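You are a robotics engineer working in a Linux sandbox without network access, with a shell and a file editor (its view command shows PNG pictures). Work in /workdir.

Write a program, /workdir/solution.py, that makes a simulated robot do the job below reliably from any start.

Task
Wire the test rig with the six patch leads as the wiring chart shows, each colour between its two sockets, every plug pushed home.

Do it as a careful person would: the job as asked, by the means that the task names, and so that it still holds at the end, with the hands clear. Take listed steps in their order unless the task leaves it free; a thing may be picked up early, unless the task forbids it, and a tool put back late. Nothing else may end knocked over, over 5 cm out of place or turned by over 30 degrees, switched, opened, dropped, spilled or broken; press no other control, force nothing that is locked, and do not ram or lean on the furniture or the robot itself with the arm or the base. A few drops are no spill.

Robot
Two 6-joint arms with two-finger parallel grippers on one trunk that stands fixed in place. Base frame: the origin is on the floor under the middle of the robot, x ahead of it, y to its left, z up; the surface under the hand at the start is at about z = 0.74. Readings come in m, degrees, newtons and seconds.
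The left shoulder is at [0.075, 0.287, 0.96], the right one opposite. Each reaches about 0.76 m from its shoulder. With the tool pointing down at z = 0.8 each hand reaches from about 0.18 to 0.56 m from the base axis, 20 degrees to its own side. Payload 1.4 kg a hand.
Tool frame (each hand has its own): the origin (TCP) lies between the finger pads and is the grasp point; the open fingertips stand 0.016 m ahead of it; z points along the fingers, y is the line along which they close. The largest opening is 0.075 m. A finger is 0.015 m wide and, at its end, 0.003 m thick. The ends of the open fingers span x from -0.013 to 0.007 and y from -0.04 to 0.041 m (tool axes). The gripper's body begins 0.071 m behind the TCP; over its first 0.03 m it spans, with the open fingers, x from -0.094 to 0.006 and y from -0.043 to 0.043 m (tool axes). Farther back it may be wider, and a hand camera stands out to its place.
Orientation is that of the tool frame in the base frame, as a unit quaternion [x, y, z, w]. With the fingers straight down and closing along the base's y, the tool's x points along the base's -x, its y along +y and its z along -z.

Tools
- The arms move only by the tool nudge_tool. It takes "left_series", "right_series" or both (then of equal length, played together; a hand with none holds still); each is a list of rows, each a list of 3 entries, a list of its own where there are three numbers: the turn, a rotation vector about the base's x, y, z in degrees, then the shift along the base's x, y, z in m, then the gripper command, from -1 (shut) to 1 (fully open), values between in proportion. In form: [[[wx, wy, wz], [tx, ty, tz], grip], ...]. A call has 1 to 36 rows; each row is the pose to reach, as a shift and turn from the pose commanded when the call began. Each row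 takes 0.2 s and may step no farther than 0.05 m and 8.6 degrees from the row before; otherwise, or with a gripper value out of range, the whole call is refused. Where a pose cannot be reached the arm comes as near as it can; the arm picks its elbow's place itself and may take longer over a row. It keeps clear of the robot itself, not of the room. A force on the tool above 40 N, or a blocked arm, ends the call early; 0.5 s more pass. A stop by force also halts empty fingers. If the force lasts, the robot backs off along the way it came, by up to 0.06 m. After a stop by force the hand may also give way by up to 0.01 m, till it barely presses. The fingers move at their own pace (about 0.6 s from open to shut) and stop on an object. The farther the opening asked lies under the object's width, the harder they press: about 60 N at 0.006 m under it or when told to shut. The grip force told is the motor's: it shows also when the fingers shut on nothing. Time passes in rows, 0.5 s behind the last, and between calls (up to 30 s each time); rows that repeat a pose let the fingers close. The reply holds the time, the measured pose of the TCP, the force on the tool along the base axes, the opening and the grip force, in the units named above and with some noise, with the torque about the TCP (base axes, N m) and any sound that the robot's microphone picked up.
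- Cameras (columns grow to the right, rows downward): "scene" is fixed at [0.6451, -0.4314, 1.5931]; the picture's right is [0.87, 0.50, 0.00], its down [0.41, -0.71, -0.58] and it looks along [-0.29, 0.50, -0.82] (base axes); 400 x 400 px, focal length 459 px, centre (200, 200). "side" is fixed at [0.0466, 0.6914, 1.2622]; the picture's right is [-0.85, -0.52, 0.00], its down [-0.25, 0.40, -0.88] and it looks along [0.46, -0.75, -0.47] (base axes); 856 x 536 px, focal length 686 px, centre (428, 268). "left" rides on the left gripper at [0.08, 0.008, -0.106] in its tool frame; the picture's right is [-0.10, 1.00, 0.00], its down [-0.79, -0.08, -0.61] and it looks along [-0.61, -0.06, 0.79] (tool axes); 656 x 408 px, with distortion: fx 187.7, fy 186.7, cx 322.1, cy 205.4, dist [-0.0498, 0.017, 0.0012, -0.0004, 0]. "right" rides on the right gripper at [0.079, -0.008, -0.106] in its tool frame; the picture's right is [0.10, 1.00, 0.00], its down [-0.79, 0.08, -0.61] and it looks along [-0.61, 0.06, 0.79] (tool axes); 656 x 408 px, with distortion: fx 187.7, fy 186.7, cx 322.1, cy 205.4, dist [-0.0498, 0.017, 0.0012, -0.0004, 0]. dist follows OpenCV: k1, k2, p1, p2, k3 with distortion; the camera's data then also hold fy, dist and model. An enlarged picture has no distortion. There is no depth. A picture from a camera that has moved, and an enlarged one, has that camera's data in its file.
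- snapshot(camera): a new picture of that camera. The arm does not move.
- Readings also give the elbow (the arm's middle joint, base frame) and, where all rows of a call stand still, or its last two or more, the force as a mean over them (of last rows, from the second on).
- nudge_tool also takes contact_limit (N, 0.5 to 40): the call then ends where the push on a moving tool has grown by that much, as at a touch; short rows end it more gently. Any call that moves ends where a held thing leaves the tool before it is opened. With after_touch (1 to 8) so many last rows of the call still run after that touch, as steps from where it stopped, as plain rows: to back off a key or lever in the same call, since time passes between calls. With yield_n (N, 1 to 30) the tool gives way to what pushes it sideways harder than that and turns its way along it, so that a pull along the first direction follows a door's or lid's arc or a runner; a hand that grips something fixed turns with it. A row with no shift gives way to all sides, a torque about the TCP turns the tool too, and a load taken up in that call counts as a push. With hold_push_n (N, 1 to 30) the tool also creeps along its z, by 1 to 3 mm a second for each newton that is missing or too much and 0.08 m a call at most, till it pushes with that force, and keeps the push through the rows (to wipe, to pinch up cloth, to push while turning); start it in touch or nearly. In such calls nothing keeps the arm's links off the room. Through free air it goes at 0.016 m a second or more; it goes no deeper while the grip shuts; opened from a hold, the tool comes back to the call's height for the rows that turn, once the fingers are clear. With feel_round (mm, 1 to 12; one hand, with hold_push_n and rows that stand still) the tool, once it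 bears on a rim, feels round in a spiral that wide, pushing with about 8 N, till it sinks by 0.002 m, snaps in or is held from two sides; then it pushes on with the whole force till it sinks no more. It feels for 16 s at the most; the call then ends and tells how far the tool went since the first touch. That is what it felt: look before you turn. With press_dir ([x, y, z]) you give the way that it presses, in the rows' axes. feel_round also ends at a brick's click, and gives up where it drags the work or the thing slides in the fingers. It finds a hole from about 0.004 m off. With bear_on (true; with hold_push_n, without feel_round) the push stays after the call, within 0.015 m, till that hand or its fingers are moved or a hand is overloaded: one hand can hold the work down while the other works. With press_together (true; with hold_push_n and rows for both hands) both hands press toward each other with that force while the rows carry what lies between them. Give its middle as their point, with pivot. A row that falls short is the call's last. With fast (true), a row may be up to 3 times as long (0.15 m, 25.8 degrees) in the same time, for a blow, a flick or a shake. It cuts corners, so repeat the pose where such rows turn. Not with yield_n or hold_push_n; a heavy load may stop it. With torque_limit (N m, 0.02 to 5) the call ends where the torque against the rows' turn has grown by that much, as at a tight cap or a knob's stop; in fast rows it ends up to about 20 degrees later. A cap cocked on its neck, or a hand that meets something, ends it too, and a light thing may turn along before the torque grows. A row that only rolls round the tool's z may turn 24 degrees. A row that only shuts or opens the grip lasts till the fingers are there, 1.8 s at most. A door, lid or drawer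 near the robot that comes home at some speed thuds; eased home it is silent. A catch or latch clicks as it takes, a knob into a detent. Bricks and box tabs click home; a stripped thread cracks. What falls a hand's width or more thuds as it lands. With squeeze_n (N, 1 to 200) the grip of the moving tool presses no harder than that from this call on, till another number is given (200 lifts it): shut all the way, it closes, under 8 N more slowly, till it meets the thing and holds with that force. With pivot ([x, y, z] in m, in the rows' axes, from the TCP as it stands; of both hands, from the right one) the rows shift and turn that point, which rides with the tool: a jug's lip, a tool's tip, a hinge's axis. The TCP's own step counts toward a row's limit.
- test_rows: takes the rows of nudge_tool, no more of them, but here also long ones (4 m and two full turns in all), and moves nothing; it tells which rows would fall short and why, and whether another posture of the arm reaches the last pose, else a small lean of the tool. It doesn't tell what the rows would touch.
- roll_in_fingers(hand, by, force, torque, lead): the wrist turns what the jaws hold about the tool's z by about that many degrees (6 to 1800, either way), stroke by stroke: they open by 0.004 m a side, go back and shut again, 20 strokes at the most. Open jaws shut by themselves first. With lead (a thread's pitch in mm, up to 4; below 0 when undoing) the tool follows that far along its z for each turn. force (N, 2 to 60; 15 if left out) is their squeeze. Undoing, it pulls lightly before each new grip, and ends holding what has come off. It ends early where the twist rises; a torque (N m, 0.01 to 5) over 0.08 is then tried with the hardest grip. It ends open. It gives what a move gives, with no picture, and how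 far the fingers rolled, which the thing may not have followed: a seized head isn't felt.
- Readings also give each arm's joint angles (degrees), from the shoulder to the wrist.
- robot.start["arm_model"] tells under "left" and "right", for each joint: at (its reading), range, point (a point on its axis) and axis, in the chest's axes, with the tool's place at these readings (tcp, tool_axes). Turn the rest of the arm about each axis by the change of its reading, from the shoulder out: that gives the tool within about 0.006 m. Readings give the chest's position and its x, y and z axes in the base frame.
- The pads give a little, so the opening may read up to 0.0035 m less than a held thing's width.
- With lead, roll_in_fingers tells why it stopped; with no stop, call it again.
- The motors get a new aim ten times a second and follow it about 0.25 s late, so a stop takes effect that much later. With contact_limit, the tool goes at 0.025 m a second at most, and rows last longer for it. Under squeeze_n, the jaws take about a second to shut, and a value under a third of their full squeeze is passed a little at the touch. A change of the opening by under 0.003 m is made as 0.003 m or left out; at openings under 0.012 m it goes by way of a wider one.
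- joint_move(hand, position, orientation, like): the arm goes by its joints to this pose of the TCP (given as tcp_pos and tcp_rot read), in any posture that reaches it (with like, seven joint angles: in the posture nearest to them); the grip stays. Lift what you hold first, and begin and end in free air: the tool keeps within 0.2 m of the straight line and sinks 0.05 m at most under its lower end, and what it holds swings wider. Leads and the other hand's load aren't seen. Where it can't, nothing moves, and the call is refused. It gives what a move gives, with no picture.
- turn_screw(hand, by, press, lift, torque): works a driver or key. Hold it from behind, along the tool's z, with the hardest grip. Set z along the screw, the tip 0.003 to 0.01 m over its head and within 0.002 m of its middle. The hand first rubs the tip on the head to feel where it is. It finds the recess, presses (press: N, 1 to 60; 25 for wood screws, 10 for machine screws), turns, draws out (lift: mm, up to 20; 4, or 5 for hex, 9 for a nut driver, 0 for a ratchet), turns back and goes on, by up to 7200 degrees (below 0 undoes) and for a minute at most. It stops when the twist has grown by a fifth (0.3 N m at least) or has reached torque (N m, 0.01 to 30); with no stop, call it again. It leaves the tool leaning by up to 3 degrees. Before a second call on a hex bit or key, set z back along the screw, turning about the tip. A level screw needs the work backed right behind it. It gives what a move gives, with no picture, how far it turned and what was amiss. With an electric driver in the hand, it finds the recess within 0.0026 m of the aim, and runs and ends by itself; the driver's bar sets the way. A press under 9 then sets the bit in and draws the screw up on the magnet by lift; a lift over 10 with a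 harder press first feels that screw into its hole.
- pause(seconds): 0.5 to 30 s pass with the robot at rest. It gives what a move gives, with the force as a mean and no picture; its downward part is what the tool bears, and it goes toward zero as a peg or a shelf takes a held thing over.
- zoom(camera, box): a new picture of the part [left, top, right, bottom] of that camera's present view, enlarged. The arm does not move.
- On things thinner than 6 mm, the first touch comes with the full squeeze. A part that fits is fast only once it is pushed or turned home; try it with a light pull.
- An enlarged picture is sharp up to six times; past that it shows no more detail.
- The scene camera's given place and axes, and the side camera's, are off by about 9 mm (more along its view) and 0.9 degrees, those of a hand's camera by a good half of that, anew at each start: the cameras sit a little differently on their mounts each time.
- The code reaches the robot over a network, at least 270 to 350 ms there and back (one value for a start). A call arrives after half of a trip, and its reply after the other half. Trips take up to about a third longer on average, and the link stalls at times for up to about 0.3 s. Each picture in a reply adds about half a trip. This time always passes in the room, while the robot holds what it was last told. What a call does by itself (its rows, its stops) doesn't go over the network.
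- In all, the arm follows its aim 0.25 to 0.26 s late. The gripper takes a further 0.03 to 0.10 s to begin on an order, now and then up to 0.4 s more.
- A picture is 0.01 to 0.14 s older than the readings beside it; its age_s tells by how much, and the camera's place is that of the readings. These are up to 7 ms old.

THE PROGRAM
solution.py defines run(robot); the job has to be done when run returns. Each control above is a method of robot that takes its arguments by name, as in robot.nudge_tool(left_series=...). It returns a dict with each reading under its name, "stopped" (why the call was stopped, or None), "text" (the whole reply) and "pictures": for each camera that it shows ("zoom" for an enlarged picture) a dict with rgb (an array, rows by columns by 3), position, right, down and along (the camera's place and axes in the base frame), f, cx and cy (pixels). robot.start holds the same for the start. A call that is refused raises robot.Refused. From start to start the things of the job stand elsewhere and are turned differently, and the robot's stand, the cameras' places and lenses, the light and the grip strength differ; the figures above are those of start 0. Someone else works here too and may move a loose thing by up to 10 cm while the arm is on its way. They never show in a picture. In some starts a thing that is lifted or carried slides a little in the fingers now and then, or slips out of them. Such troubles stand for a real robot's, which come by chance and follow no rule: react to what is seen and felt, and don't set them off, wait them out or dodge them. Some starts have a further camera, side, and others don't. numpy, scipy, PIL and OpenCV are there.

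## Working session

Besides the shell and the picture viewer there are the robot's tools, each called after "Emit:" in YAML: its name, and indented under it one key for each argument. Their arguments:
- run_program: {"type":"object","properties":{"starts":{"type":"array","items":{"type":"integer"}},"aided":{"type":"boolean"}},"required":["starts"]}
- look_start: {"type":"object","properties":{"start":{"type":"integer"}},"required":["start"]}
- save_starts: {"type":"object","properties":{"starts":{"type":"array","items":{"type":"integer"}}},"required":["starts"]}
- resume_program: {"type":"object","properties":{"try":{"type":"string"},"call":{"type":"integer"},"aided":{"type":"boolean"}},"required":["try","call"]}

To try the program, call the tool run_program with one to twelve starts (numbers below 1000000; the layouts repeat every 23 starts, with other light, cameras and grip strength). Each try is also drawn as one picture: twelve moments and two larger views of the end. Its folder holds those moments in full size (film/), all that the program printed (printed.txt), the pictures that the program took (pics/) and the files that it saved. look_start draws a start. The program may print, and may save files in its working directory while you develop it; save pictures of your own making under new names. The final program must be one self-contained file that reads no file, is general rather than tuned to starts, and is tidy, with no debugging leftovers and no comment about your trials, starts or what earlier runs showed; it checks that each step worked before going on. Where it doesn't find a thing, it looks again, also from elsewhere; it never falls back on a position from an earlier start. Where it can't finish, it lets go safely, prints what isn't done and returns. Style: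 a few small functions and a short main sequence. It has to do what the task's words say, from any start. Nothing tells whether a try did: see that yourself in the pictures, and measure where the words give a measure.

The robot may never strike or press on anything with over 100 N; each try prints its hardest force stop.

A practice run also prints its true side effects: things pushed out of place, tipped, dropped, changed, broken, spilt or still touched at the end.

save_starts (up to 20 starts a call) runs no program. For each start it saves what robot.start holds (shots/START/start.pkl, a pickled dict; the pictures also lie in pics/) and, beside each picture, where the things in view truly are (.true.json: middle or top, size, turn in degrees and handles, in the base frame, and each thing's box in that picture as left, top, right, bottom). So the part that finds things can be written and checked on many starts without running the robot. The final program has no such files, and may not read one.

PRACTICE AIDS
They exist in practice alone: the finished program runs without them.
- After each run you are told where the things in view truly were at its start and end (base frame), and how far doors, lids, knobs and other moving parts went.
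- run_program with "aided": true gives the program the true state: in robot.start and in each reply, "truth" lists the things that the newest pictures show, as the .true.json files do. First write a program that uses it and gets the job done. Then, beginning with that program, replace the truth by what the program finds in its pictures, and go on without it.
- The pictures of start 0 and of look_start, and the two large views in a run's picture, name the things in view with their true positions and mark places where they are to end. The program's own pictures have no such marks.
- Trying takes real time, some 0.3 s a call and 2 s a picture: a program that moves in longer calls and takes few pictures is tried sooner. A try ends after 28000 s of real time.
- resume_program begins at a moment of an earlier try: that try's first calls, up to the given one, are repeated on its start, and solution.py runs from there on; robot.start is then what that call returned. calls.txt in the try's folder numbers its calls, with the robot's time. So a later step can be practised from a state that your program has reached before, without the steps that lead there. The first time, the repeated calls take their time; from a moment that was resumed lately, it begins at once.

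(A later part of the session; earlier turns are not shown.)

```bash
cd /workdir; wc -l dev/p*.py; cat dev/p1.py
```

```text
  587 dev/p1.py
  134 dev/p2.py
  496 dev/p3.py
  142 dev/p4.py
 1359 total
import functools
import itertools
import re

import cv2
import numpy as np
from scipy.optimize import least_squares
from scipy.spatial.transform import Rotation

X, Y, Z = np.eye(3)
SIDE = {"left": 1, "right": -1}
OTHER = {"left": "right", "right": "left"}

# The arms: link lengths, the TCP as seen from the wrist, joint ranges and the joints' dead bands.
UPPER_ARM, FOREARM, WRIST, ELBOW_BEND = 0.264, 0.2523, 0.074, 13.77
LINKS = (0 * X, 0.02 * X, UPPER_ARM * Z, FOREARM * Z, WRIST * Z, 0 * X)
HINGES = (Z, Y, Y, Y, -X, Z)
TOOL = np.array([0.044, 0.0, 0.1663])
JOINT_MIN = np.array([-148, -88, 35, -88, -88, -118])
JOINT_MAX = np.array([148, 118, 168, 88, 88, 118])
DEAD_BAND = np.array([0.25, 0.68, 0.48, 0.45, 0.4, 0.35])
BACKLASH = np.array([0.15, 0.05, 0.01, 0.03, 0.05, 0.045])
GEAR_GIVE = np.array([0.0, 0.045, 0.04, 0.53, 0.87, 0.0])
MOTOR_GIVE = np.degrees(1 / np.array([80, 80, 80, 10, 10, 10]))

# The points of a hand and its wrist that can meet the trunk, and at two heights the x at which they do.
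OUTER_POINTS = np.array([(0.09, 0.0, -0.115), (-0.08, 0.0, -0.085), (-0.04, 0.036, -0.085), (-0.04, -0.036, -0.085),
                         -TOOL, -TOOL - WRIST * Z, 0 * Z])
TRUNK_FRONT = ((0.87, 0.92), (0.175, 0.14))

# A hand: its openings; a finger's slanted edge (x) and thickness at places along the tool's z; and points
# on the fingers, the gripper's body and the camera.
FULL_OPENING, OPEN, SHUT = 0.075, 0.022, 0.0
FINGER = np.array([(0.0165, -0.003, 0.003), (0.0, -0.02, 0.006), (-0.02, -0.044, 0.015), (-0.055, -0.094, 0.034)])
HAND_POINTS = np.array([(x, side * (OPEN / 2 + thick), z) for z, back, thick in [*FINGER, *(FINGER[1:] + FINGER[:-1]) / 2]
                        for x in (0.006, back / 2, back) for side in (1, -1)]
                       + [(x, y, z) for x, z in ((-0.094, -0.1), (0.06, -0.09), (0.11, -0.1)) for y in (-0.03, 0.03)])

# What is unknown of an arm, with its usual size: joint zeros (degrees), the shift (mm) and turn
# (degrees) of the camera on its mount, and the shift and tilt of the arm's base.
ERROR_SPREAD = np.array([1.5, 0.6, 0.6, 1.5, 2.0, 1.5] + [4.0] * 3 + [0.35] * 3 + [0.7, 2.0, 0.7] + [0.4, 1.0, 0.01])

# The rig: its sockets in the plane of the box tops, x away from the robot and y to the left.
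SOCKETS = {
    "supply +": (0.064, 0.178), "supply -": (0.064, 0.142), "monitor video": (0.064, 0.056),
    "speaker left": (0.064, -0.030), "speaker right": (0.064, -0.074),
    "ammeter in": (0.0, 0.178), "ammeter out": (0.0, 0.142), "5 V": (0.0, 0.078), "0 V": (0.0, 0.039),
    "video": (0.0, 0.0), "right": (0.0, -0.039), "left": (0.0, -0.078),
}
SOCKET_POINTS = np.array([(x, y, 0.0) for x, y in SOCKETS.values()])
RIG_MIDDLE = np.array([0.032, 0.05, 0.0])
RIG_HEIGHT, RIG_HALF, STANDING_PLUG = 0.036, np.array([0.075, 0.15, 0.0]), 0.046
CHART_FOOT, CHART_SLOPE = 0.14, 0.5
TABLE_GUESS = 0.74
GREY_PATCH = np.array([[(x, y, 0.0) for y in (-0.058, -0.02, 0.02, 0.058)] for x in (-0.006, 0.0, 0.006, 0.012)])
GREY_PATCH_COLOUR = np.array([0.53, 0.54, 0.58])


# ---------------------------------------------------------------- geometry

def dot(a, b):
    return np.sum(a * b, axis=-1)


def distance(a, b):
    return np.linalg.norm(a - b, axis=-1)


def unit(v):
    return np.asarray(v, float) / np.linalg.norm(v, axis=-1, keepdims=True)


def heading(degrees):
    return np.multiply.outer(np.cos(np.radians(degrees)), X) + np.multiply.outer(np.sin(np.radians(degrees)), Y)


def turn(degrees):
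    return Rotation.from_rotvec(degrees, degrees=True).as_matrix()


def turn_between(start, end):
    return Rotation.from_matrix(end @ start.T).as_rotvec(degrees=True)


def axes(x, z):
    return np.stack([x, np.cross(z, x), z], axis=-1)


def leaning(yaw, lean):
    """Tool axes with the camera's side toward yaw, the fingers tipped from straight down toward it by lean."""
    c, s = np.cos(np.radians(lean))[..., None], np.sin(np.radians(lean))[..., None]
    return axes(c * heading(yaw) + s * Z, s * heading(yaw) - c * Z)


def arm_base(hand):
    return np.array([0.06, 0.3 * SIDE[hand], 0.96])


def inverse_kinematics(hand, place, rot):
    wrist, along, across = place - rot @ TOOL - arm_base(hand), rot[..., 2], rot[..., 0]
    swing = np.arctan2(wrist[..., 1], wrist[..., 0])
    out, side = heading(np.degrees(swing)), heading(np.degrees(swing) + 90)
    pitch = np.arctan2(dot(along, out), -along[..., 2]) - np.pi / 2
    u, v = dot(wrist, out) - 0.02 - WRIST * np.cos(pitch), wrist[..., 2] - WRIST * np.sin(pitch)
    bend = np.arccos(np.clip((u * u + v * v - UPPER_ARM ** 2 - FOREARM ** 2) / (2 * UPPER_ARM * FOREARM), -1, 1))
    rise = np.arctan2(v, u) + np.arctan2(FOREARM * np.sin(bend), UPPER_ARM + FOREARM * np.cos(bend))
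    unrolled = np.sin(pitch)[..., None] * out - np.cos(pitch)[..., None] * Z
    roll = np.arctan2(dot(np.cross(unrolled, across), along), dot(unrolled, across))
    angles = [swing, np.pi / 2 - rise, bend, rise - bend - pitch, np.arcsin(dot(along, side).clip(-1, 1)), roll]
    return np.degrees(np.stack(angles, -1)) + [0, 0, ELBOW_BEND, -ELBOW_BEND, 0, 0]


def chain(hand, joints):
    """The tool's place and axes, and each joint's place and axis, for one or many sets of joint angles."""
    angles = joints - np.array([0, 0, ELBOW_BEND, -ELBOW_BEND, 0, 0])
    place, rot, points, hinges = arm_base(hand) + 0 * angles[..., :3], np.eye(3), [], []
    for j, (link, hinge) in enumerate(zip(LINKS, HINGES)):
        place = place + rot @ link
        rot = rot @ turn(angles[..., j, None] * hinge)
        points.append(place)
        hinges.append(rot @ hinge)
    return place + rot @ TOOL, rot, np.stack(points, -2), np.stack(hinges, -2)


def forward_kinematics(hand, joints):
    return chain(hand, joints)[:2]


def levers(hand, joints, point, force):
    """The torque about each joint of a force at a point."""
    points, hinges = chain(hand, joints)[2:]
    return dot(np.cross(point[..., None, :] - points, force), hinges)


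def sag(hand, joints):
    """How far each joint gives under the arm's own weight, beyond what it reads."""
    place, rot, points, hinges = chain(hand, joints)
    masses = ((1.3, points[..., 1:3, :].mean(axis=-2), 1), (1.0, points[..., 2:4, :].mean(axis=-2), 2),
              (0.45, points[..., 3, :], 2), (0.4, points[..., 4, :], 3), (0.9, place + rot @ [-0.04, 0.0, -0.09], 5))
    return GEAR_GIVE * sum(dot(np.cross(middle[..., None, :] - points, -9.8 * mass * Z), hinges) * (np.arange(6) <= last)
                           for mass, middle, last in masses)


def choices(*ranges):
    """All combinations of the ranges' values, as one array for each range."""
    return [each.ravel() for each in np.meshgrid(*ranges)]


def carried(points, place, rot):
    """Points given in the tool's axes, in the base frame, for one or many poses of the tool."""
    return place[..., None, :] + points @ np.swapaxes(rot, -1, -2)


class View:
    """A picture with the place and axes of the camera that took it."""

    def __init__(self, picture, place=None, rot=None):
        self.picture, self.rgb, self.focal, self.fingers = picture, picture["rgb"], picture["f"], []
        self.centre = np.array([picture["cx"], picture["cy"]]) - 0.5
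        self.place = np.asarray(picture["position"]) if place is None else place
        self.rot = np.column_stack([picture["right"], picture["down"], picture["along"]]) if rot is None else rot

    def pixels(self, points):
        local = (points - self.place) @ self.rot
        return self.centre + self.focal * local[..., :2] / np.maximum(local[..., 2:], 1e-3)

    def relative(self, place, rot):
        """This view in the axes of a tool at this pose."""
        view = View(self.picture, (self.place - place) @ rot, rot.T @ self.rot)
        view.fingers = self.fingers
        return view

    def at_level(self, points, level):
        """Where the lines of sight through the points reach this height."""
        rays = points - self.place
        return self.place + rays * (level - self.place[2]) / rays[..., 2:]

    def sample(self, image, points, beyond=np.nan):
        at = self.pixels(points).astype(np.float32)
        return cv2.remap(image, at[..., 0], at[..., 1], cv2.INTER_LINEAR, borderValue=(beyond,) * 3)


def grid(middle, half_x, half_y, step):
    xs, ys = (np.arange(-round(h / step), round(h / step) + 1) * step for h in (half_x, half_y))
    return middle + xs[:, None, None] * X + ys[None, :, None] * Y


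# ---------------------------------------------------------------- finding the rig

def ring_match(view, points, step):
    """How much the picture looks like a socket's white ring at each point of a level grid."""
    radius = np.linalg.norm(grid(np.zeros(3), 0.009, 0.009, step), axis=2)
    ring = cv2.GaussianBlur(((radius > 0.0032) & (radius < 0.007)).astype(np.float32), (0, 0), 0.7)
    grey = view.sample(view.rgb, points, 0).min(axis=2).astype(np.float32)
    return np.pad(cv2.matchTemplate(grey, ring, cv2.TM_CCOEFF_NORMED), len(ring) // 2)


def match_pattern(found):
    """Pairs (socket, found ring) of the largest set of rings that lies like the rig's sockets."""
    rings, sockets, best = found @ [1, 1j, 0], SOCKET_POINTS @ [1, 1j, 0], []
    for i, j in itertools.combinations(range(len(sockets)), 2):
        if abs(sockets[j] - sockets[i]) < 0.1:
            continue
        scale = (rings[None] - rings[:, None]) / (sockets[j] - sockets[i])
        for a, b in np.argwhere(abs(scale - 1) < 0.45):
            gaps = abs((rings[a] + scale[a, b] * (sockets - sockets[i]))[:, None] - rings)
            pairs = [(k, gap.argmin()) for k, gap in enumerate(gaps) if gap.min() < 0.007]
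            best = max(best, pairs, key=len)
    return best


def resect(view, points, pixels):
    """The view moved to where it shows the points at these pixels."""
    def moved(change):
        return View(view.picture, view.place + change[:3], turn(change[3:] * 100) @ view.rot)
    return moved(least_squares(lambda change: (moved(change).pixels(points) - pixels).ravel(), np.zeros(6),
                               loss="soft_l1", f_scale=0.1).x)


def ring_middle(view, near):
    """The exact middle of the socket's ring near this point, and how well it matches."""
    step = 0.00025
    points = grid(near, 0.015, 0.015, step)
    match = ring_match(view, points, step)
    i, j = np.clip(np.unravel_index(match.argmax(), match.shape), 1, len(match) - 2)
    shift = [0.5 * (a - c) / min(a + c - 2 * b, -1e-6) for a, b, c in (match[i - 1:i + 2, j], match[i, j - 1:j + 2])]
    return points[i, j] + step * np.r_[shift, 0], match[i, j]


def view_in_rig(view, near):
    """The view with its place and axes in the rig's own frame, or None if too few sockets show."""
    points = grid(near, 0.2, 0.32, 0.001)
    match = ring_match(view, points, 0.001)
    found = points[(match == cv2.dilate(match, np.ones((11, 11)))) & (match > 0.6)]
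    pairs = match_pattern(found)
    if len(pairs) < 8:
        return None
    sockets, rings = SOCKET_POINTS[[k for k, _ in pairs]], found[[k for _, k in pairs]]
    inside = View(view.picture, view.place - rings.mean(axis=0) + sockets.mean(axis=0), view.rot)
    inside = resect(inside, sockets, view.pixels(rings))
    middles, matches = map(np.array, zip(*(ring_middle(inside, socket) for socket in sockets)))
    clear = matches > 0.87
    if clear.sum() < 6 or np.ptp(sockets[clear, 0]) == 0:
        return None
    return resect(inside, sockets[clear], inside.pixels(middles[clear]))


# ---------------------------------------------------------------- the robot

class Arm:
    """One arm: what was last commanded and read, and the errors between its readings and its true pose."""

    def __init__(self, name, start):
        self.name, self.lens = name, start["pictures"][name]
        self.reading, self.slack, self.errors = None, np.zeros(6), np.zeros(len(ERROR_SPREAD))
        self.casts, self.plug = [], None
        self.read(start)
        self.command, self.opening = self.reading, SHUT
        place, rot = forward_kinematics(name, self.reading)
        camera = View(self.lens)
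        self.mount = rot.T @ (camera.place - place), rot.T @ camera.rot

    def read(self, reply):
        rot = Rotation.from_quat(reply[self.name + "_tcp_rot"]).as_matrix()
        reading = inverse_kinematics(self.name, np.array(reply[self.name + "_tcp_pos"]), rot)
        if self.reading is not None:
            self.slack = np.clip(self.slack + (reading - self.reading) / BACKLASH.clip(0.1), -1, 1)
        self.reading, self.width = reading, reply[self.name + "_grip_width"]

    def loaded(self, reading):
        return reading + sag(self.name, reading) - BACKLASH * self.slack

    def tool(self, joints, errors):
        place, rot = forward_kinematics(self.name, joints + errors[:6])
        base, tilt = arm_base(self.name), turn(errors[15:])
        return base + errors[12:15] / 1000 + (place - base) @ tilt.T, tilt @ rot

    def camera(self, joints, errors):
        place, rot = self.tool(joints, errors)
        return place + rot @ (self.mount[0] + errors[6:9] / 1000), rot @ turn(errors[9:12]) @ self.mount[1]

    def pose(self):
        return self.tool(self.loaded(self.reading), self.errors)

    def pose_at(self, readings):
        return self.tool(readings + sag(self.name, readings), self.errors)

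    def joints_for(self, place, rot):
        """The readings at which the tool truly has this pose."""
        base, tilt = arm_base(self.name), turn(self.errors[15:])
        joints = inverse_kinematics(self.name, base + (place - base - self.errors[12:15] / 1000) @ tilt, tilt.T @ rot)
        return joints - self.errors[:6] - sag(self.name, joints - self.errors[:6])

    def margin(self, place, rot):
        """How many degrees the joints are from their ends, or the hand from the trunk, at this pose."""
        joints = inverse_kinematics(self.name, place, rot) - self.errors[:6]
        points = carried(OUTER_POINTS, place, rot)
        from_trunk = (points[..., 0] - np.interp(points[..., 2], *TRUNK_FRONT)).min(axis=-1)
        return np.minimum(np.minimum(joints - JOINT_MIN, JOINT_MAX - joints).min(axis=-1), 400 * from_trunk)

    def route(self, place, rot, count, detour=0 * Z):
        """Poses along a line to this pose, bulging by the detour, with the wrist turning as its joints allow."""
        parts = 1 - np.linspace(1, 0, count + 1)[1:, None] ** 1.35
        start, bulge = self.pose()[0], np.minimum(1, 4 * np.minimum(parts, 1 - parts))
        rots = self.pose_at(self.reading + parts * (self.joints_for(place, rot) - self.reading))[1]
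        return start + parts * (place - start) + bulge * detour, rots

    def commands(self, places, rots):
        """Joint commands for these poses that lead the joints by as much as their friction holds them back."""
        band, way = DEAD_BAND + BACKLASH, self.joints_for(places, rots)
        at = self.reading - BACKLASH * self.slack
        lead = np.clip(self.command - at, -1.5 * band, 1.5 * band)
        strain, limits, path = self.command - at - lead, (np.minimum(lead, -band), np.maximum(lead, band)), []
        for k, joints in enumerate(way):
            lead, at = np.clip(lead + 5 * (joints - at), *limits), joints
            path.append(joints + lead + strain * max(0, 1 - 2 * (k + 1) / len(way)))
        return path

    def finger_parts(self):
        """The corners of blocks that make up the fingers."""
        inner = self.width / 2 - 0.0003
        return carried(np.array([[(x, side * y, z) for z, back, thick in FINGER[k:k + 2] for x in (0.006, back)
                                  for y in (inner, inner + thick)] for side in (1, -1) for k in range(3)]), *self.pose())

    def view(self, picture):
        """The picture with the camera's true pose; the camera's given pose serves as a new reading."""
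        camera = View(picture)
        rot = camera.rot @ self.mount[1].T
        self.reading = inverse_kinematics(self.name, camera.place - rot @ self.mount[0], rot)
        return View(picture, *self.camera(self.loaded(self.reading), self.errors))

    def holds(self):
        """Whether the fingers are shut on a plug's body."""
        return self.opening == SHUT and 0.008 < self.width < 0.0135

    def row(self, joints, opening):
        (start, start_rot), (place, rot) = (forward_kinematics(self.name, q) for q in (self.command, joints))
        return [turn_between(start_rot, rot).tolist(), (place - start).tolist(), 2 * opening / FULL_OPENING - 1]

    def allowed(self, path):
        joints = np.array([self.command] + path)
        places, rots = forward_kinematics(self.name, joints)
        turns = np.degrees(Rotation.from_matrix(rots[1:] @ np.swapaxes(rots[:-1], 1, 2)).magnitude())
        return distance(places[1:], places[:-1]).max() < 0.048 and turns.max() < 8.4 and abs(np.diff(joints, axis=0)).max() < 14


class Bench:
    """The robot at the bench: moves, pictures, and the rig's place."""

    def __init__(self, robot):
        self.robot, self.reply, self.sounds = robot, robot.start, set()
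        self.arms = {name: Arm(name, robot.start) for name in SIDE}
        self.sightings, self.rig, self.wired, self.lying = [], None, {}, {}
        self.tried, self.setbacks, self.dice = [], 0, np.random.default_rng(0)

    def variety(self, count=None):
        """Something to add to the costs of choices, so that after a setback they come out differently."""
        return 0.15 * min(self.setbacks, 3) * self.dice.random(count)

    def play(self, paths):
        """Runs the arms through lists of joint commands of equal length; tells whether they got through."""
        count = len(next(iter(paths.values())))
        for first in range(0, count, 36):
            parts = {self.arms[name]: path[first:first + 36] for name, path in paths.items()}
            series = {arm.name + "_series": [arm.row(q, arm.opening) for q in part] for arm, part in parts.items()}
            before = {arm: (arm.command, arm.reading) for arm in parts}  #D
            done = self.call(self.robot.nudge_tool, **series)
            for arm, part in parts.items(): PLAYS.append((arm.name, *before[arm], np.array(part), arm.reading, self.reply[arm.name + "_force"], self.reply[arm.name + "_ft_torque"], bool(notes(self.reply))))  #D
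            for arm, part in parts.items():
                arm.command = part[-1]
            if not done:
                self.rest()
                return False
        return True

    def call(self, tool, **arguments):
        """Uses one of the robot's tools and takes in its readings; tells whether it did all that was asked."""
        try:
            self.reply = tool(**arguments)
        except self.robot.Refused as e:  #D
            log('REFUSED', e); return False  #D
        except self.robot.Refused:
            return False
        self.sounds.update(re.findall(r"\b(?:snap|pop)\b", self.reply["text"]))
        if notes(self.reply) or self.reply["stopped"]: log("NOTE", self.reply["time"], self.reply["stopped"], notes(self.reply))  #D
        for arm in self.arms.values():
            arm.read(self.reply)
        return not self.reply["stopped"] and "out of reach" not in self.reply["text"]

    def heard(self, sound):
        """Whether this sound came since it was last asked for: a plug snaps home and pops out."""
        came = sound in self.sounds
        self.sounds.discard(sound)
        return came

    def rest(self):
        """Commands both arms to stay where they are, so that their commands are known again."""
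        for name, arm in self.arms.items():
            arm.command = arm.reading
            self.call(self.robot.joint_move, hand=name, position=self.reply[name + "_tcp_pos"],
                      orientation=self.reply[name + "_tcp_rot"])

    def follow(self, routes, least=2):
        """Runs the arms along routes, which give a wanted number of poses, in at least so many rows."""
        for count in range(least, 100):
            paths = {name: self.arms[name].commands(*route(count)) for name, route in routes.items()}
            if all(self.arms[name].allowed(path) for name, path in paths.items()):
                return self.play(paths)
        log("NO ROUTE")  #D
        return False

    def move(self, name, pose, step=0.03):
        """Takes a hand straight to a pose."""
        arm = self.arms[name]
        return self.follow({name: functools.partial(arm.route, *pose)}, int(distance(arm.pose()[0], pose[0]) / step) + 2)

    def shift(self, name, offset, step=0.03):
        place, rot = self.arms[name].pose()
        return self.move(name, (place + offset, rot), step)

    def settle(self, name, pose, within=0.0015):
        """Moves a hand to a pose and corrects it till it is there; tells how far off it stays."""
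        for _ in range(3):
            self.move(name, pose, 0.012)
            error = distance(*(carried(0.025 * Z, *each) for each in (pose, self.arms[name].pose())))
            if error < within:
                break
        return error

    def travel(self, **goals):
        """Takes the named hands to their poses by ways that keep clear of the things on the bench."""
        def cost(arm, route):
            poses = route(14)
            return (np.mean(np.maximum(0.07 - self.clearance(*poses), 0) ** 2) * 100
                    + max(3 - arm.margin(*poses).min(), 0) + 0.03 * np.linalg.norm(route.keywords["detour"]))

        return self.follow({name: min((functools.partial(self.arms[name].route, *goal, detour=up * Z - back * X)
                                       for up in (0, 0.03, 0.06, 0.1) for back in (0, 0.04, 0.08, -0.04)),
                                      key=functools.partial(cost, self.arms[name]))
                            for name, goal in goals.items()})

    def bring(self, name, pose):
        """Takes a hand to a pose, with the other one out of its way."""
        other = OTHER[name]
        if not is_parked(self.arms[other]):
            self.travel(**{other: parked(other)})
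        return self.travel(**{name: pose})

    def strain(self, name, places, rots, margin=12, gap=0.03, chart=CHART_FOOT):
        """0 for poses with this margin at the joints and this gap round the hand; 1 or more for those with none."""
        return (np.maximum(1 - self.arms[name].margin(places, rots) / margin, 0) ** 2
                + np.maximum(1 - self.clearance(places, rots, chart) / gap, 0) ** 2)

    def clearance(self, places, rots, chart=CHART_FOOT):
        """How far a hand at these poses stays from the boxes, the standing plugs, the chart and the table."""
        points = self.to_rig(carried(HAND_POINTS, places, rots))
        height = points[..., 2] + RIG_HEIGHT
        beside = np.maximum(abs(points - RIG_MIDDLE) - RIG_HALF, 0) * [1, 1, 0]
        gaps = [height + 0.02, chart + CHART_SLOPE * height - points[..., 0],
                np.linalg.norm(beside + points.clip(0) * Z, axis=-1)]
        for socket in self.wired:
            gaps.append(distance(points, [*SOCKETS[socket], 0] + points.clip(0, STANDING_PLUG) * Z) - 0.007)
        return np.min(gaps, axis=(0, -1))

    def grip(self, name, opening):
        arm = self.arms[name]
        arm.opening = opening
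        self.play({name: [arm.command] * 2})
        return arm.width

    def look(self, name, point, half):
        """An enlarged picture from a hand's camera, reaching this far to each side of the point."""
        arm = self.arms[name]
        whole = View(arm.lens, *arm.camera(arm.loaded(arm.reading), arm.errors))
        size = np.array(whole.rgb.shape[1::-1])
        reach = np.clip(whole.focal * half / max((point - whole.place) @ whole.rot[:, 2], 0.05), 34, size[1] / 2)
        middle = np.clip(whole.pixels(point), reach, size - reach)
        box = np.round([*(middle - reach), *(middle + reach)]).astype(int).tolist()
        picture = self.robot.zoom(camera=name, box=box)["pictures"]["zoom"]
        if arm.casts:
            picture["rgb"] = (picture["rgb"] / np.median(arm.casts, axis=0)).astype(np.float32)
        view = arm.view(picture)
        view.fingers = [cv2.convexHull(view.pixels(corners).round().astype(np.int32))
                        for each in self.arms.values() for corners in each.finger_parts()
                        if ((corners - view.place) @ view.rot[:, 2]).min() > 0.02]
        return view

    def from_rig(self, points):
        return points @ turn(self.rig[3] * Z).T + self.rig[:3]

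    def to_rig(self, points):
        return (points - self.rig[:3]) @ turn(self.rig[3] * Z)

    def socket(self, name):
        return self.from_rig(np.array([*SOCKETS[name], 0.0]))

    def on_table(self, point):
        """The point at the height of a lying plug's axis."""
        return np.array([point[0], point[1], self.rig[2] - RIG_HEIGHT + PLUG_RADIUS])

    def sight_rig(self, name, near, half):
        view = view_in_rig(self.look(name, near, half), near)
        if view is None:
            return False
        arm = self.arms[name]
        joints = arm.loaded(arm.reading)
        self.sightings.append((arm, joints, view.place, view.rot))
        grey = np.median(view.sample(view.rgb, GREY_PATCH, 0), axis=(0, 1)) / GREY_PATCH_COLOUR
        arm.casts.append(grey / grey[1] * (np.median(arm.casts, axis=0) if arm.casts else 1))
        if self.rig is None:
            place, rot = arm.camera(joints, arm.errors)
            yaw = turn_between(view.rot, rot)[2]
            self.rig = np.r_[place - rot @ view.rot.T @ view.place, yaw]
        self.calibrate()
        return True

    def calibrate(self):
        """Fits the rig's place and both arms' errors to all sightings of the rig."""
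        seen = {arm: [np.array(column) for column in zip(*(s[1:] for s in self.sightings if s[0] is arm))]
                for arm in self.arms.values()}

        def misfit(values):
            rig_rot, parts = turn(values[3] * Z), []
            for (arm, columns), errors in zip(seen.items(), values[4:].reshape(2, -1)):
                parts.append(errors / ERROR_SPREAD)
                if columns:
                    joints, seen_place, seen_rot = columns
                    place, rot = arm.camera(joints, errors)
                    gap = place + 0.13 * rot[..., 2] - (seen_place + 0.13 * seen_rot[..., 2]) @ rig_rot.T - values[:3]
                    twist = Rotation.from_matrix(rot @ np.swapaxes(rig_rot @ seen_rot, 1, 2)).as_rotvec(degrees=True)
                    parts += [np.arcsinh(gap.ravel() / 0.0008) * 2, np.arcsinh(twist.ravel() / 0.14) * 2]
            return np.concatenate(parts + [[(values[2] - TABLE_GUESS - RIG_HEIGHT) / 0.002]])

        fit = least_squares(misfit, np.r_[self.rig, np.zeros(2 * len(ERROR_SPREAD))], method="lm")
        self.rig = fit.x[:4]
        for arm, errors in zip(seen, fit.x[4:].reshape(2, -1)):
            arm.errors = errors
        log('calib', np.sqrt(np.mean(fit.fun ** 2)), self.rig, [len(arm.casts) for arm in seen])  #D


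def parked(name):
    return np.array([0.3, 0.32 * SIDE[name], 0.98]), leaning(180, 0)


def is_parked(arm):
    return distance(arm.pose()[0], parked(arm.name)[0]) < 0.03


def looking_at(point, rot, away):
    """The tool's pose that has the point in its camera's view, clear of the fingers."""
    return point - rot @ (np.array([0.08, 0.0, -0.106]) + away * unit([-0.25, 0.0, 0.97])), rot


def find_rig(bench):
    """Looks over the table, with one hand and then the other, till the rig is seen; tells whether it was."""
    for name, (x, y) in itertools.product(SIDE, ((0.48, 0.03), (0.54, 0.03), (0.42, 0.03), (0.48, 0.13), (0.48, -0.07))):
        near = np.array([x, y, TABLE_GUESS + RIG_HEIGHT])
        bench.move(OTHER[name], parked(OTHER[name]), 0.04)
        bench.move(name, looking_at(near, leaning(180 - 20 * SIDE[name], -20), 0.34), 0.04)
        if bench.sight_rig(name, near, 0.22):
            return True
    return False


def survey_postures(arm, point, count):
    """Joint readings, as unlike each other as can be, at which the hand's camera sees the point."""
    joints, chosen = [], [arm.reading]
    for yaw, lean, tilt, away in itertools.product(range(0, 360, 15), range(-45, 31, 15), (-22, 0, 22), (0.24, 0.31)):
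        pose = looking_at(point, leaning(yaw, lean) @ turn(tilt * X), away)
        corners = carried(HAND_POINTS, *pose)
        if arm.margin(*pose) > 9 and corners[:, 2].min() > 0.85 and corners[:, 0].max() < point[0] + 0.1:
            joints.append(arm.joints_for(*pose))
    for _ in range(count if joints else 0):
        gaps = np.linalg.norm((np.array(joints)[:, None] - chosen) * [1.5, 1, 1, 1, 1, 0.6], axis=2)
        chosen.append(joints[gaps.min(axis=1).argmax()])
    return sorted(chosen[1:], key=lambda readings: readings[5] * SIDE[arm.name])


def survey_rig(bench):
    """Looks at the rig from all sides with each hand, to learn the arms' errors."""
    for name, arm in bench.arms.items():
        bench.move(OTHER[name], parked(OTHER[name]), 0.04)
        for count in (8, 12):
            if len(arm.casts) < 6:
                for readings in survey_postures(arm, bench.from_rig(RIG_MIDDLE), count):
                    bench.move(name, arm.pose_at(readings), 0.04)
                    bench.sight_rig(name, bench.from_rig(RIG_MIDDLE), 0.16)
```

```bash
cd /workdir; cat dev/p2.py; cat dev/t49.py
```

```text
# ---------------------------------------------------------------- seeing plugs

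# A plug: its pin, and its radius at distances behind the body's front, up to where the cable leaves it.
PIN_LENGTH, PLUG_RADIUS, BODY_LENGTH = 0.016, 0.0059, 0.03
PROFILE = np.array([[0.0, PLUG_RADIUS], [0.027, PLUG_RADIUS], [0.031, 0.0033], [0.037, 0.0022], [0.046, 0.002]])

# Places (mm behind the body's front and beside its axis) that tell a plug's rear from its front, with their weights.
TAIL = np.array([(33, 0, 0.2), (36, 0, 0.2), (40, 0, 0.2), (45, 0, 0.2), (49, 0, 0.2), (36, 5, -0.15), (36, -5, -0.15),
                 (-5, 0, -0.15), (-10, 0, -0.15), (-19, 0, -0.2), (-23, 0, -0.2)]) * [0.001, 0.001, 1]

# The leads' colours: for hue (degrees), saturation and brightness (as a share of the table's), the values at
# which a pixel begins to count, counts fully, still counts fully, and counts no more.
ANY, LIT = (-1000, -999, 999, 1000), (0.17, 0.33, 9, 10)
COLOURS = {
    "red": ((-30, -20, 8, 16), (0.4, 0.65, 2, 3), LIT),
    "orange": ((12, 18, 34, 40), (0.5, 0.78, 2, 3), LIT),
    "yellow": ((36, 42, 64, 72), (0.4, 0.7, 2, 3), LIT),
    "blue": ((195, 208, 245, 255), (0.35, 0.6, 2, 3), LIT),
    "white": (ANY, (-2, -1, 0.09, 0.2), (0.55, 1.0, 9, 10)),
    "black": (ANY, (-2, -1, 0.5, 0.8), (-2, -1, 0.33, 0.72)),
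}
TABLE_COLOUR = ((25, 0.13, 70), (50, 0.35, 300))


def blurred_hsv(view):
    return cv2.cvtColor(cv2.GaussianBlur(np.float32(view.rgb), (0, 0), 0.8), cv2.COLOR_RGB2HSV)


def likeness(view, colour):
    """From 0 to 1, how much each pixel has this lead's colour; unknown where a finger is in the way."""
    hsv = blurred_hsv(view)
    table = np.median(np.r_[hsv[cv2.inRange(hsv, *TABLE_COLOUR) > 0, 2], [150] * 2000])
    channels = (hsv[..., 0] + 60) % 360 - 60, hsv[..., 1], hsv[..., 2] / table
    seen = np.float32(np.min([np.interp(c, ends, (0, 1, 1, 0)) for c, ends in zip(channels, COLOURS[colour])], axis=0))
    for finger in view.fingers:
        cv2.fillConvexPoly(seen, finger, np.nan)
    return seen


def plug_match(coloured, crowded, degrees, step):
    """At each point of a picture from above, how much it looks like a plug's middle with the pin toward this heading."""
    points = grid(np.zeros(3), 0.04, 0.04, step)
    behind, aside = BODY_LENGTH / 2 - points @ heading(degrees), abs(points @ heading(degrees + 90))
    near = (behind > -0.024) & (behind < PROFILE[-1, 0]) & (aside < PLUG_RADIUS + 0.005)
    inside = (behind > 0) & (aside < np.interp(behind, *PROFILE.T) + 0.0003)
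    shape = near * (inside - inside[near].mean()) / inside[near].std()
    mean, square, product, crowd = (cv2.filter2D(image, -1, np.float32(kernel / near.sum())) for image, kernel in (
        (coloured, near), (coloured ** 2, near), (coloured, shape), (crowded, near & ~inside)))
    return product / np.sqrt(square - mean * mean + 0.008) - crowd


def lying_plugs(view, colour, middle, half):
    """What looks like a plug lying on the table round this point, as (match, body's middle, pin's direction), best first."""
    step, angles = 0.0015, np.arange(0, 360, 10)
    points = grid(middle, half, half, step)
    seen = view.sample(likeness(view, colour), points)
    off_table = view.sample(np.float32(cv2.inRange(blurred_hsv(view), *TABLE_COLOUR) == 0), points)
    crowded = np.where(np.isnan(seen), 0.6, 0.25 * off_table)
    matches = np.array([plug_match(np.nan_to_num(seen), crowded, angle, step) for angle in angles])
    best = matches.max(axis=0)
    peaks = np.argwhere((best == cv2.dilate(best, np.ones((13, 13)))) & (best > 0.5))
    return sorted(((best[i, j], points[i, j], heading(angles[matches[:, i, j].argmax()])) for i, j in peaks),
                  key=lambda found: -found[0])


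def outline(fronts, ways, eye):
    """Points on the outline of a plug's body as seen from the eye, the last eight on its front, and their normals."""
    toward = unit(eye - fronts)
    aside, facing = unit(np.cross(ways, toward)), dot(ways, toward)[..., None]
    onward, outward = np.cross(toward, aside), -np.sign(facing) * np.cross(aside, ways)
    pairs = [(fronts - behind * ways + PLUG_RADIUS * side, side)
             for side in (aside, -aside) for behind in np.linspace(0.002, 0.025, 12)]
    pairs += [(fronts + PLUG_RADIUS * (np.cos(angle) * outward + np.sin(angle) * aside),
               unit(np.cos(angle) * onward + abs(facing) * np.sin(angle) * aside))
              for angle in np.radians([-50, -42, -34, -26, 26, 34, 42, 50])]
    return [np.stack(column, axis=-2) for column in zip(*pairs)]


def body_match(view, seen, fronts, ways):
    """For many guesses of a plug's pose, up to 1, how well the colour lies inside the outline and not outside."""
    points, normals = outline(fronts, ways, view.place)
    inside, outside = (view.sample(seen, points + gap * normals) for gap in (-0.0013, 0.0013))
    match = np.nan_to_num(np.where(np.isnan(outside), np.minimum(2 * inside - 1, 0), 1.3 * inside - outside - 0.3))
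    tail = view.sample(seen, fronts[:, None] - TAIL[:, :1] * ways[:, None] + TAIL[:, 1:2] * normals[:, :1])
    return 0.5 * match[:, :-8].mean(axis=1) + 0.25 * match[:, -8:].mean(axis=1) + 0.25 * np.nan_to_num(tail) @ TAIL[:, 2]


def edges(view, seen, points, normals, reach):
    """Planes through the camera and the colour's edge near each point, and how sharp each edge is."""
    offsets = np.arange(-reach - 0.0008, reach + 0.00081, 0.0001)
    rows = view.sample(seen, points[:, None] + offsets[:, None] * normals[:, None])
    drop = np.nan_to_num(np.lib.stride_tricks.sliding_window_view(rows, 17, axis=1) @ np.sign(np.arange(8, -9, -1)) / 8)
    found = points + offsets[8:-8][drop.argmax(axis=1), None] * normals
    rays = unit(found - view.place)
    return normals - rays * dot(normals, rays)[:, None], np.clip(3 * drop.max(axis=1) - 0.6, 0, 1)


def fit_plug(views, colour, fronts, ways, doubt, known):
    """The plug's front and direction that fit the views, how well it matches, and the share of its front's edge found.

    It starts from the best of many guesses, each with its doubt; known(front, way) gives further misfits in mm."""
    seen = [likeness(view, colour) for view in views]

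    def match(fronts, ways):
        return np.mean([body_match(view, image, fronts, ways) for view, image in zip(views, seen)], axis=0)

    best = np.argmax(match(fronts, ways) - doubt)
    front, way = fronts[best], ways[best]
    for reach in (0.0025, 0.0015, 0.001):
        found = [edges(view, image, *outline(front, way, view.place), reach) for view, image in zip(views, seen)]
        planes, sharp = map(np.array, zip(*found))

        def gaps(values):
            return 1000 * dot(planes, [outline(values[:3], unit(values[3:]), view.place)[0] - view.place for view in views])

        def misfit(values):
            return np.r_[(np.arcsinh(3 * gaps(values)) / 3 * sharp).ravel(), known(values[:3], unit(values[3:])),
                         20 * (values - np.r_[front, 0.03 * way])]

        values = least_squares(misfit, np.r_[front, 0.03 * way], method="lm", max_nfev=100).x
        front, way = values[:3], unit(values[3:])
    overlay(views, seen, front, way, colour)  #D
    return front, way, match(front[None], way[None])[0], ((abs(gaps(values)) < 0.6) & (sharp > 0.3))[:, -8:].mean()


def rim_shown(view, colour, hole):
    """The share of a socket's near rim that shows as the thin white line round the foot of a plug that is home."""
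    toward = np.degrees(np.arctan2(*(view.place - hole)[1::-1])) + np.arange(-84, 85, 12)
    middles, grey = grid(hole, 0.004, 0.004, 0.00025).reshape(-1, 1, 3), np.float32(view.rgb).min(axis=2)
    plug, rim, box = (view.sample(cv2.GaussianBlur(grey, (0, 0), 1), middles + radius * heading(toward), 0) + 10
                      for radius in (0.0052, 0.0065, 0.0079))
    return np.clip(10 * rim / np.maximum(box, plug * (colour != "white")) - 10.2, 0, 1).mean(axis=1).max()
__import__('sys').argv[1:]=[]
exec(open('/workdir/dev/t45.py').read())
def foot_shown(view, hole):
    toward = heading(np.degrees(np.arctan2(*(view.place - hole)[1::-1])) + np.arange(-90, 91, 10))
    grey = np.log(cv2.GaussianBlur(np.float32(view.rgb).min(axis=2), (0, 0), 1) + 10)
    middles = grid(hole, 0.008, 0.008, 0.0002).reshape(-1, 1, 3)
    rims = np.tanh(8 * (view.sample(grey, middles + 0.0066 * toward, 0) - view.sample(grey, middles + 0.0074 * toward, 0)))
    sharp=np.tanh(2 * (view.sample(grey, middles + 0.0066 * toward, 0) - view.sample(grey, middles + 0.0074 * toward, 0))).mean(1)
    best=np.argmax(sharp+rims.mean(1))
    heights = np.arange(0.0006, 0.0061, 0.0002)
    feet = middles[best] + PLUG_RADIUS * toward[3:-3] + heights[:, None, None] * Z
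    steps = abs(np.median(view.sample(grey, feet - 0.0005 * Z, 0) - view.sample(grey, feet + 0.0005 * Z, 0), axis=1))
    return rims[best].mean(), heights[np.argmax(np.maximum(steps,0.08))], steps.max()
res=[]
for fn,c,z in R:
    (v,),h,u,ex=lo(fn); res.append((fn,c,z,*foot_shown(v,h)))
pickle.dump(res,open('/tmp/feet.pkl','wb'))
for c in COLOURS:
    e=np.array([r[3:] for r in res if r[1]==c and (r[2]==0.783 or c=='blue')]); print(c,len(e),'rim',np.percentile(e[:,0],[2,5,10,25,50]).round(2),'h',np.percentile(e[e[:,0]>0.7,1]*1000,[5,50,90,95,98,100]))
for r in res:
    if r[2] and r[2]>0.7835: print(r[0][-14:],r[1:3],np.round([r[3],r[4]*1000,r[5]],2))
bad=[r for r in res if (r[2]==0.783 or r[1]=='blue') and (r[3]<0.75 or r[4]>0.0015)]; print(len(bad))
show([(r[0],'%.2f %.1f'%(r[3],r[4]*1000)) for r in bad[:40]])
```

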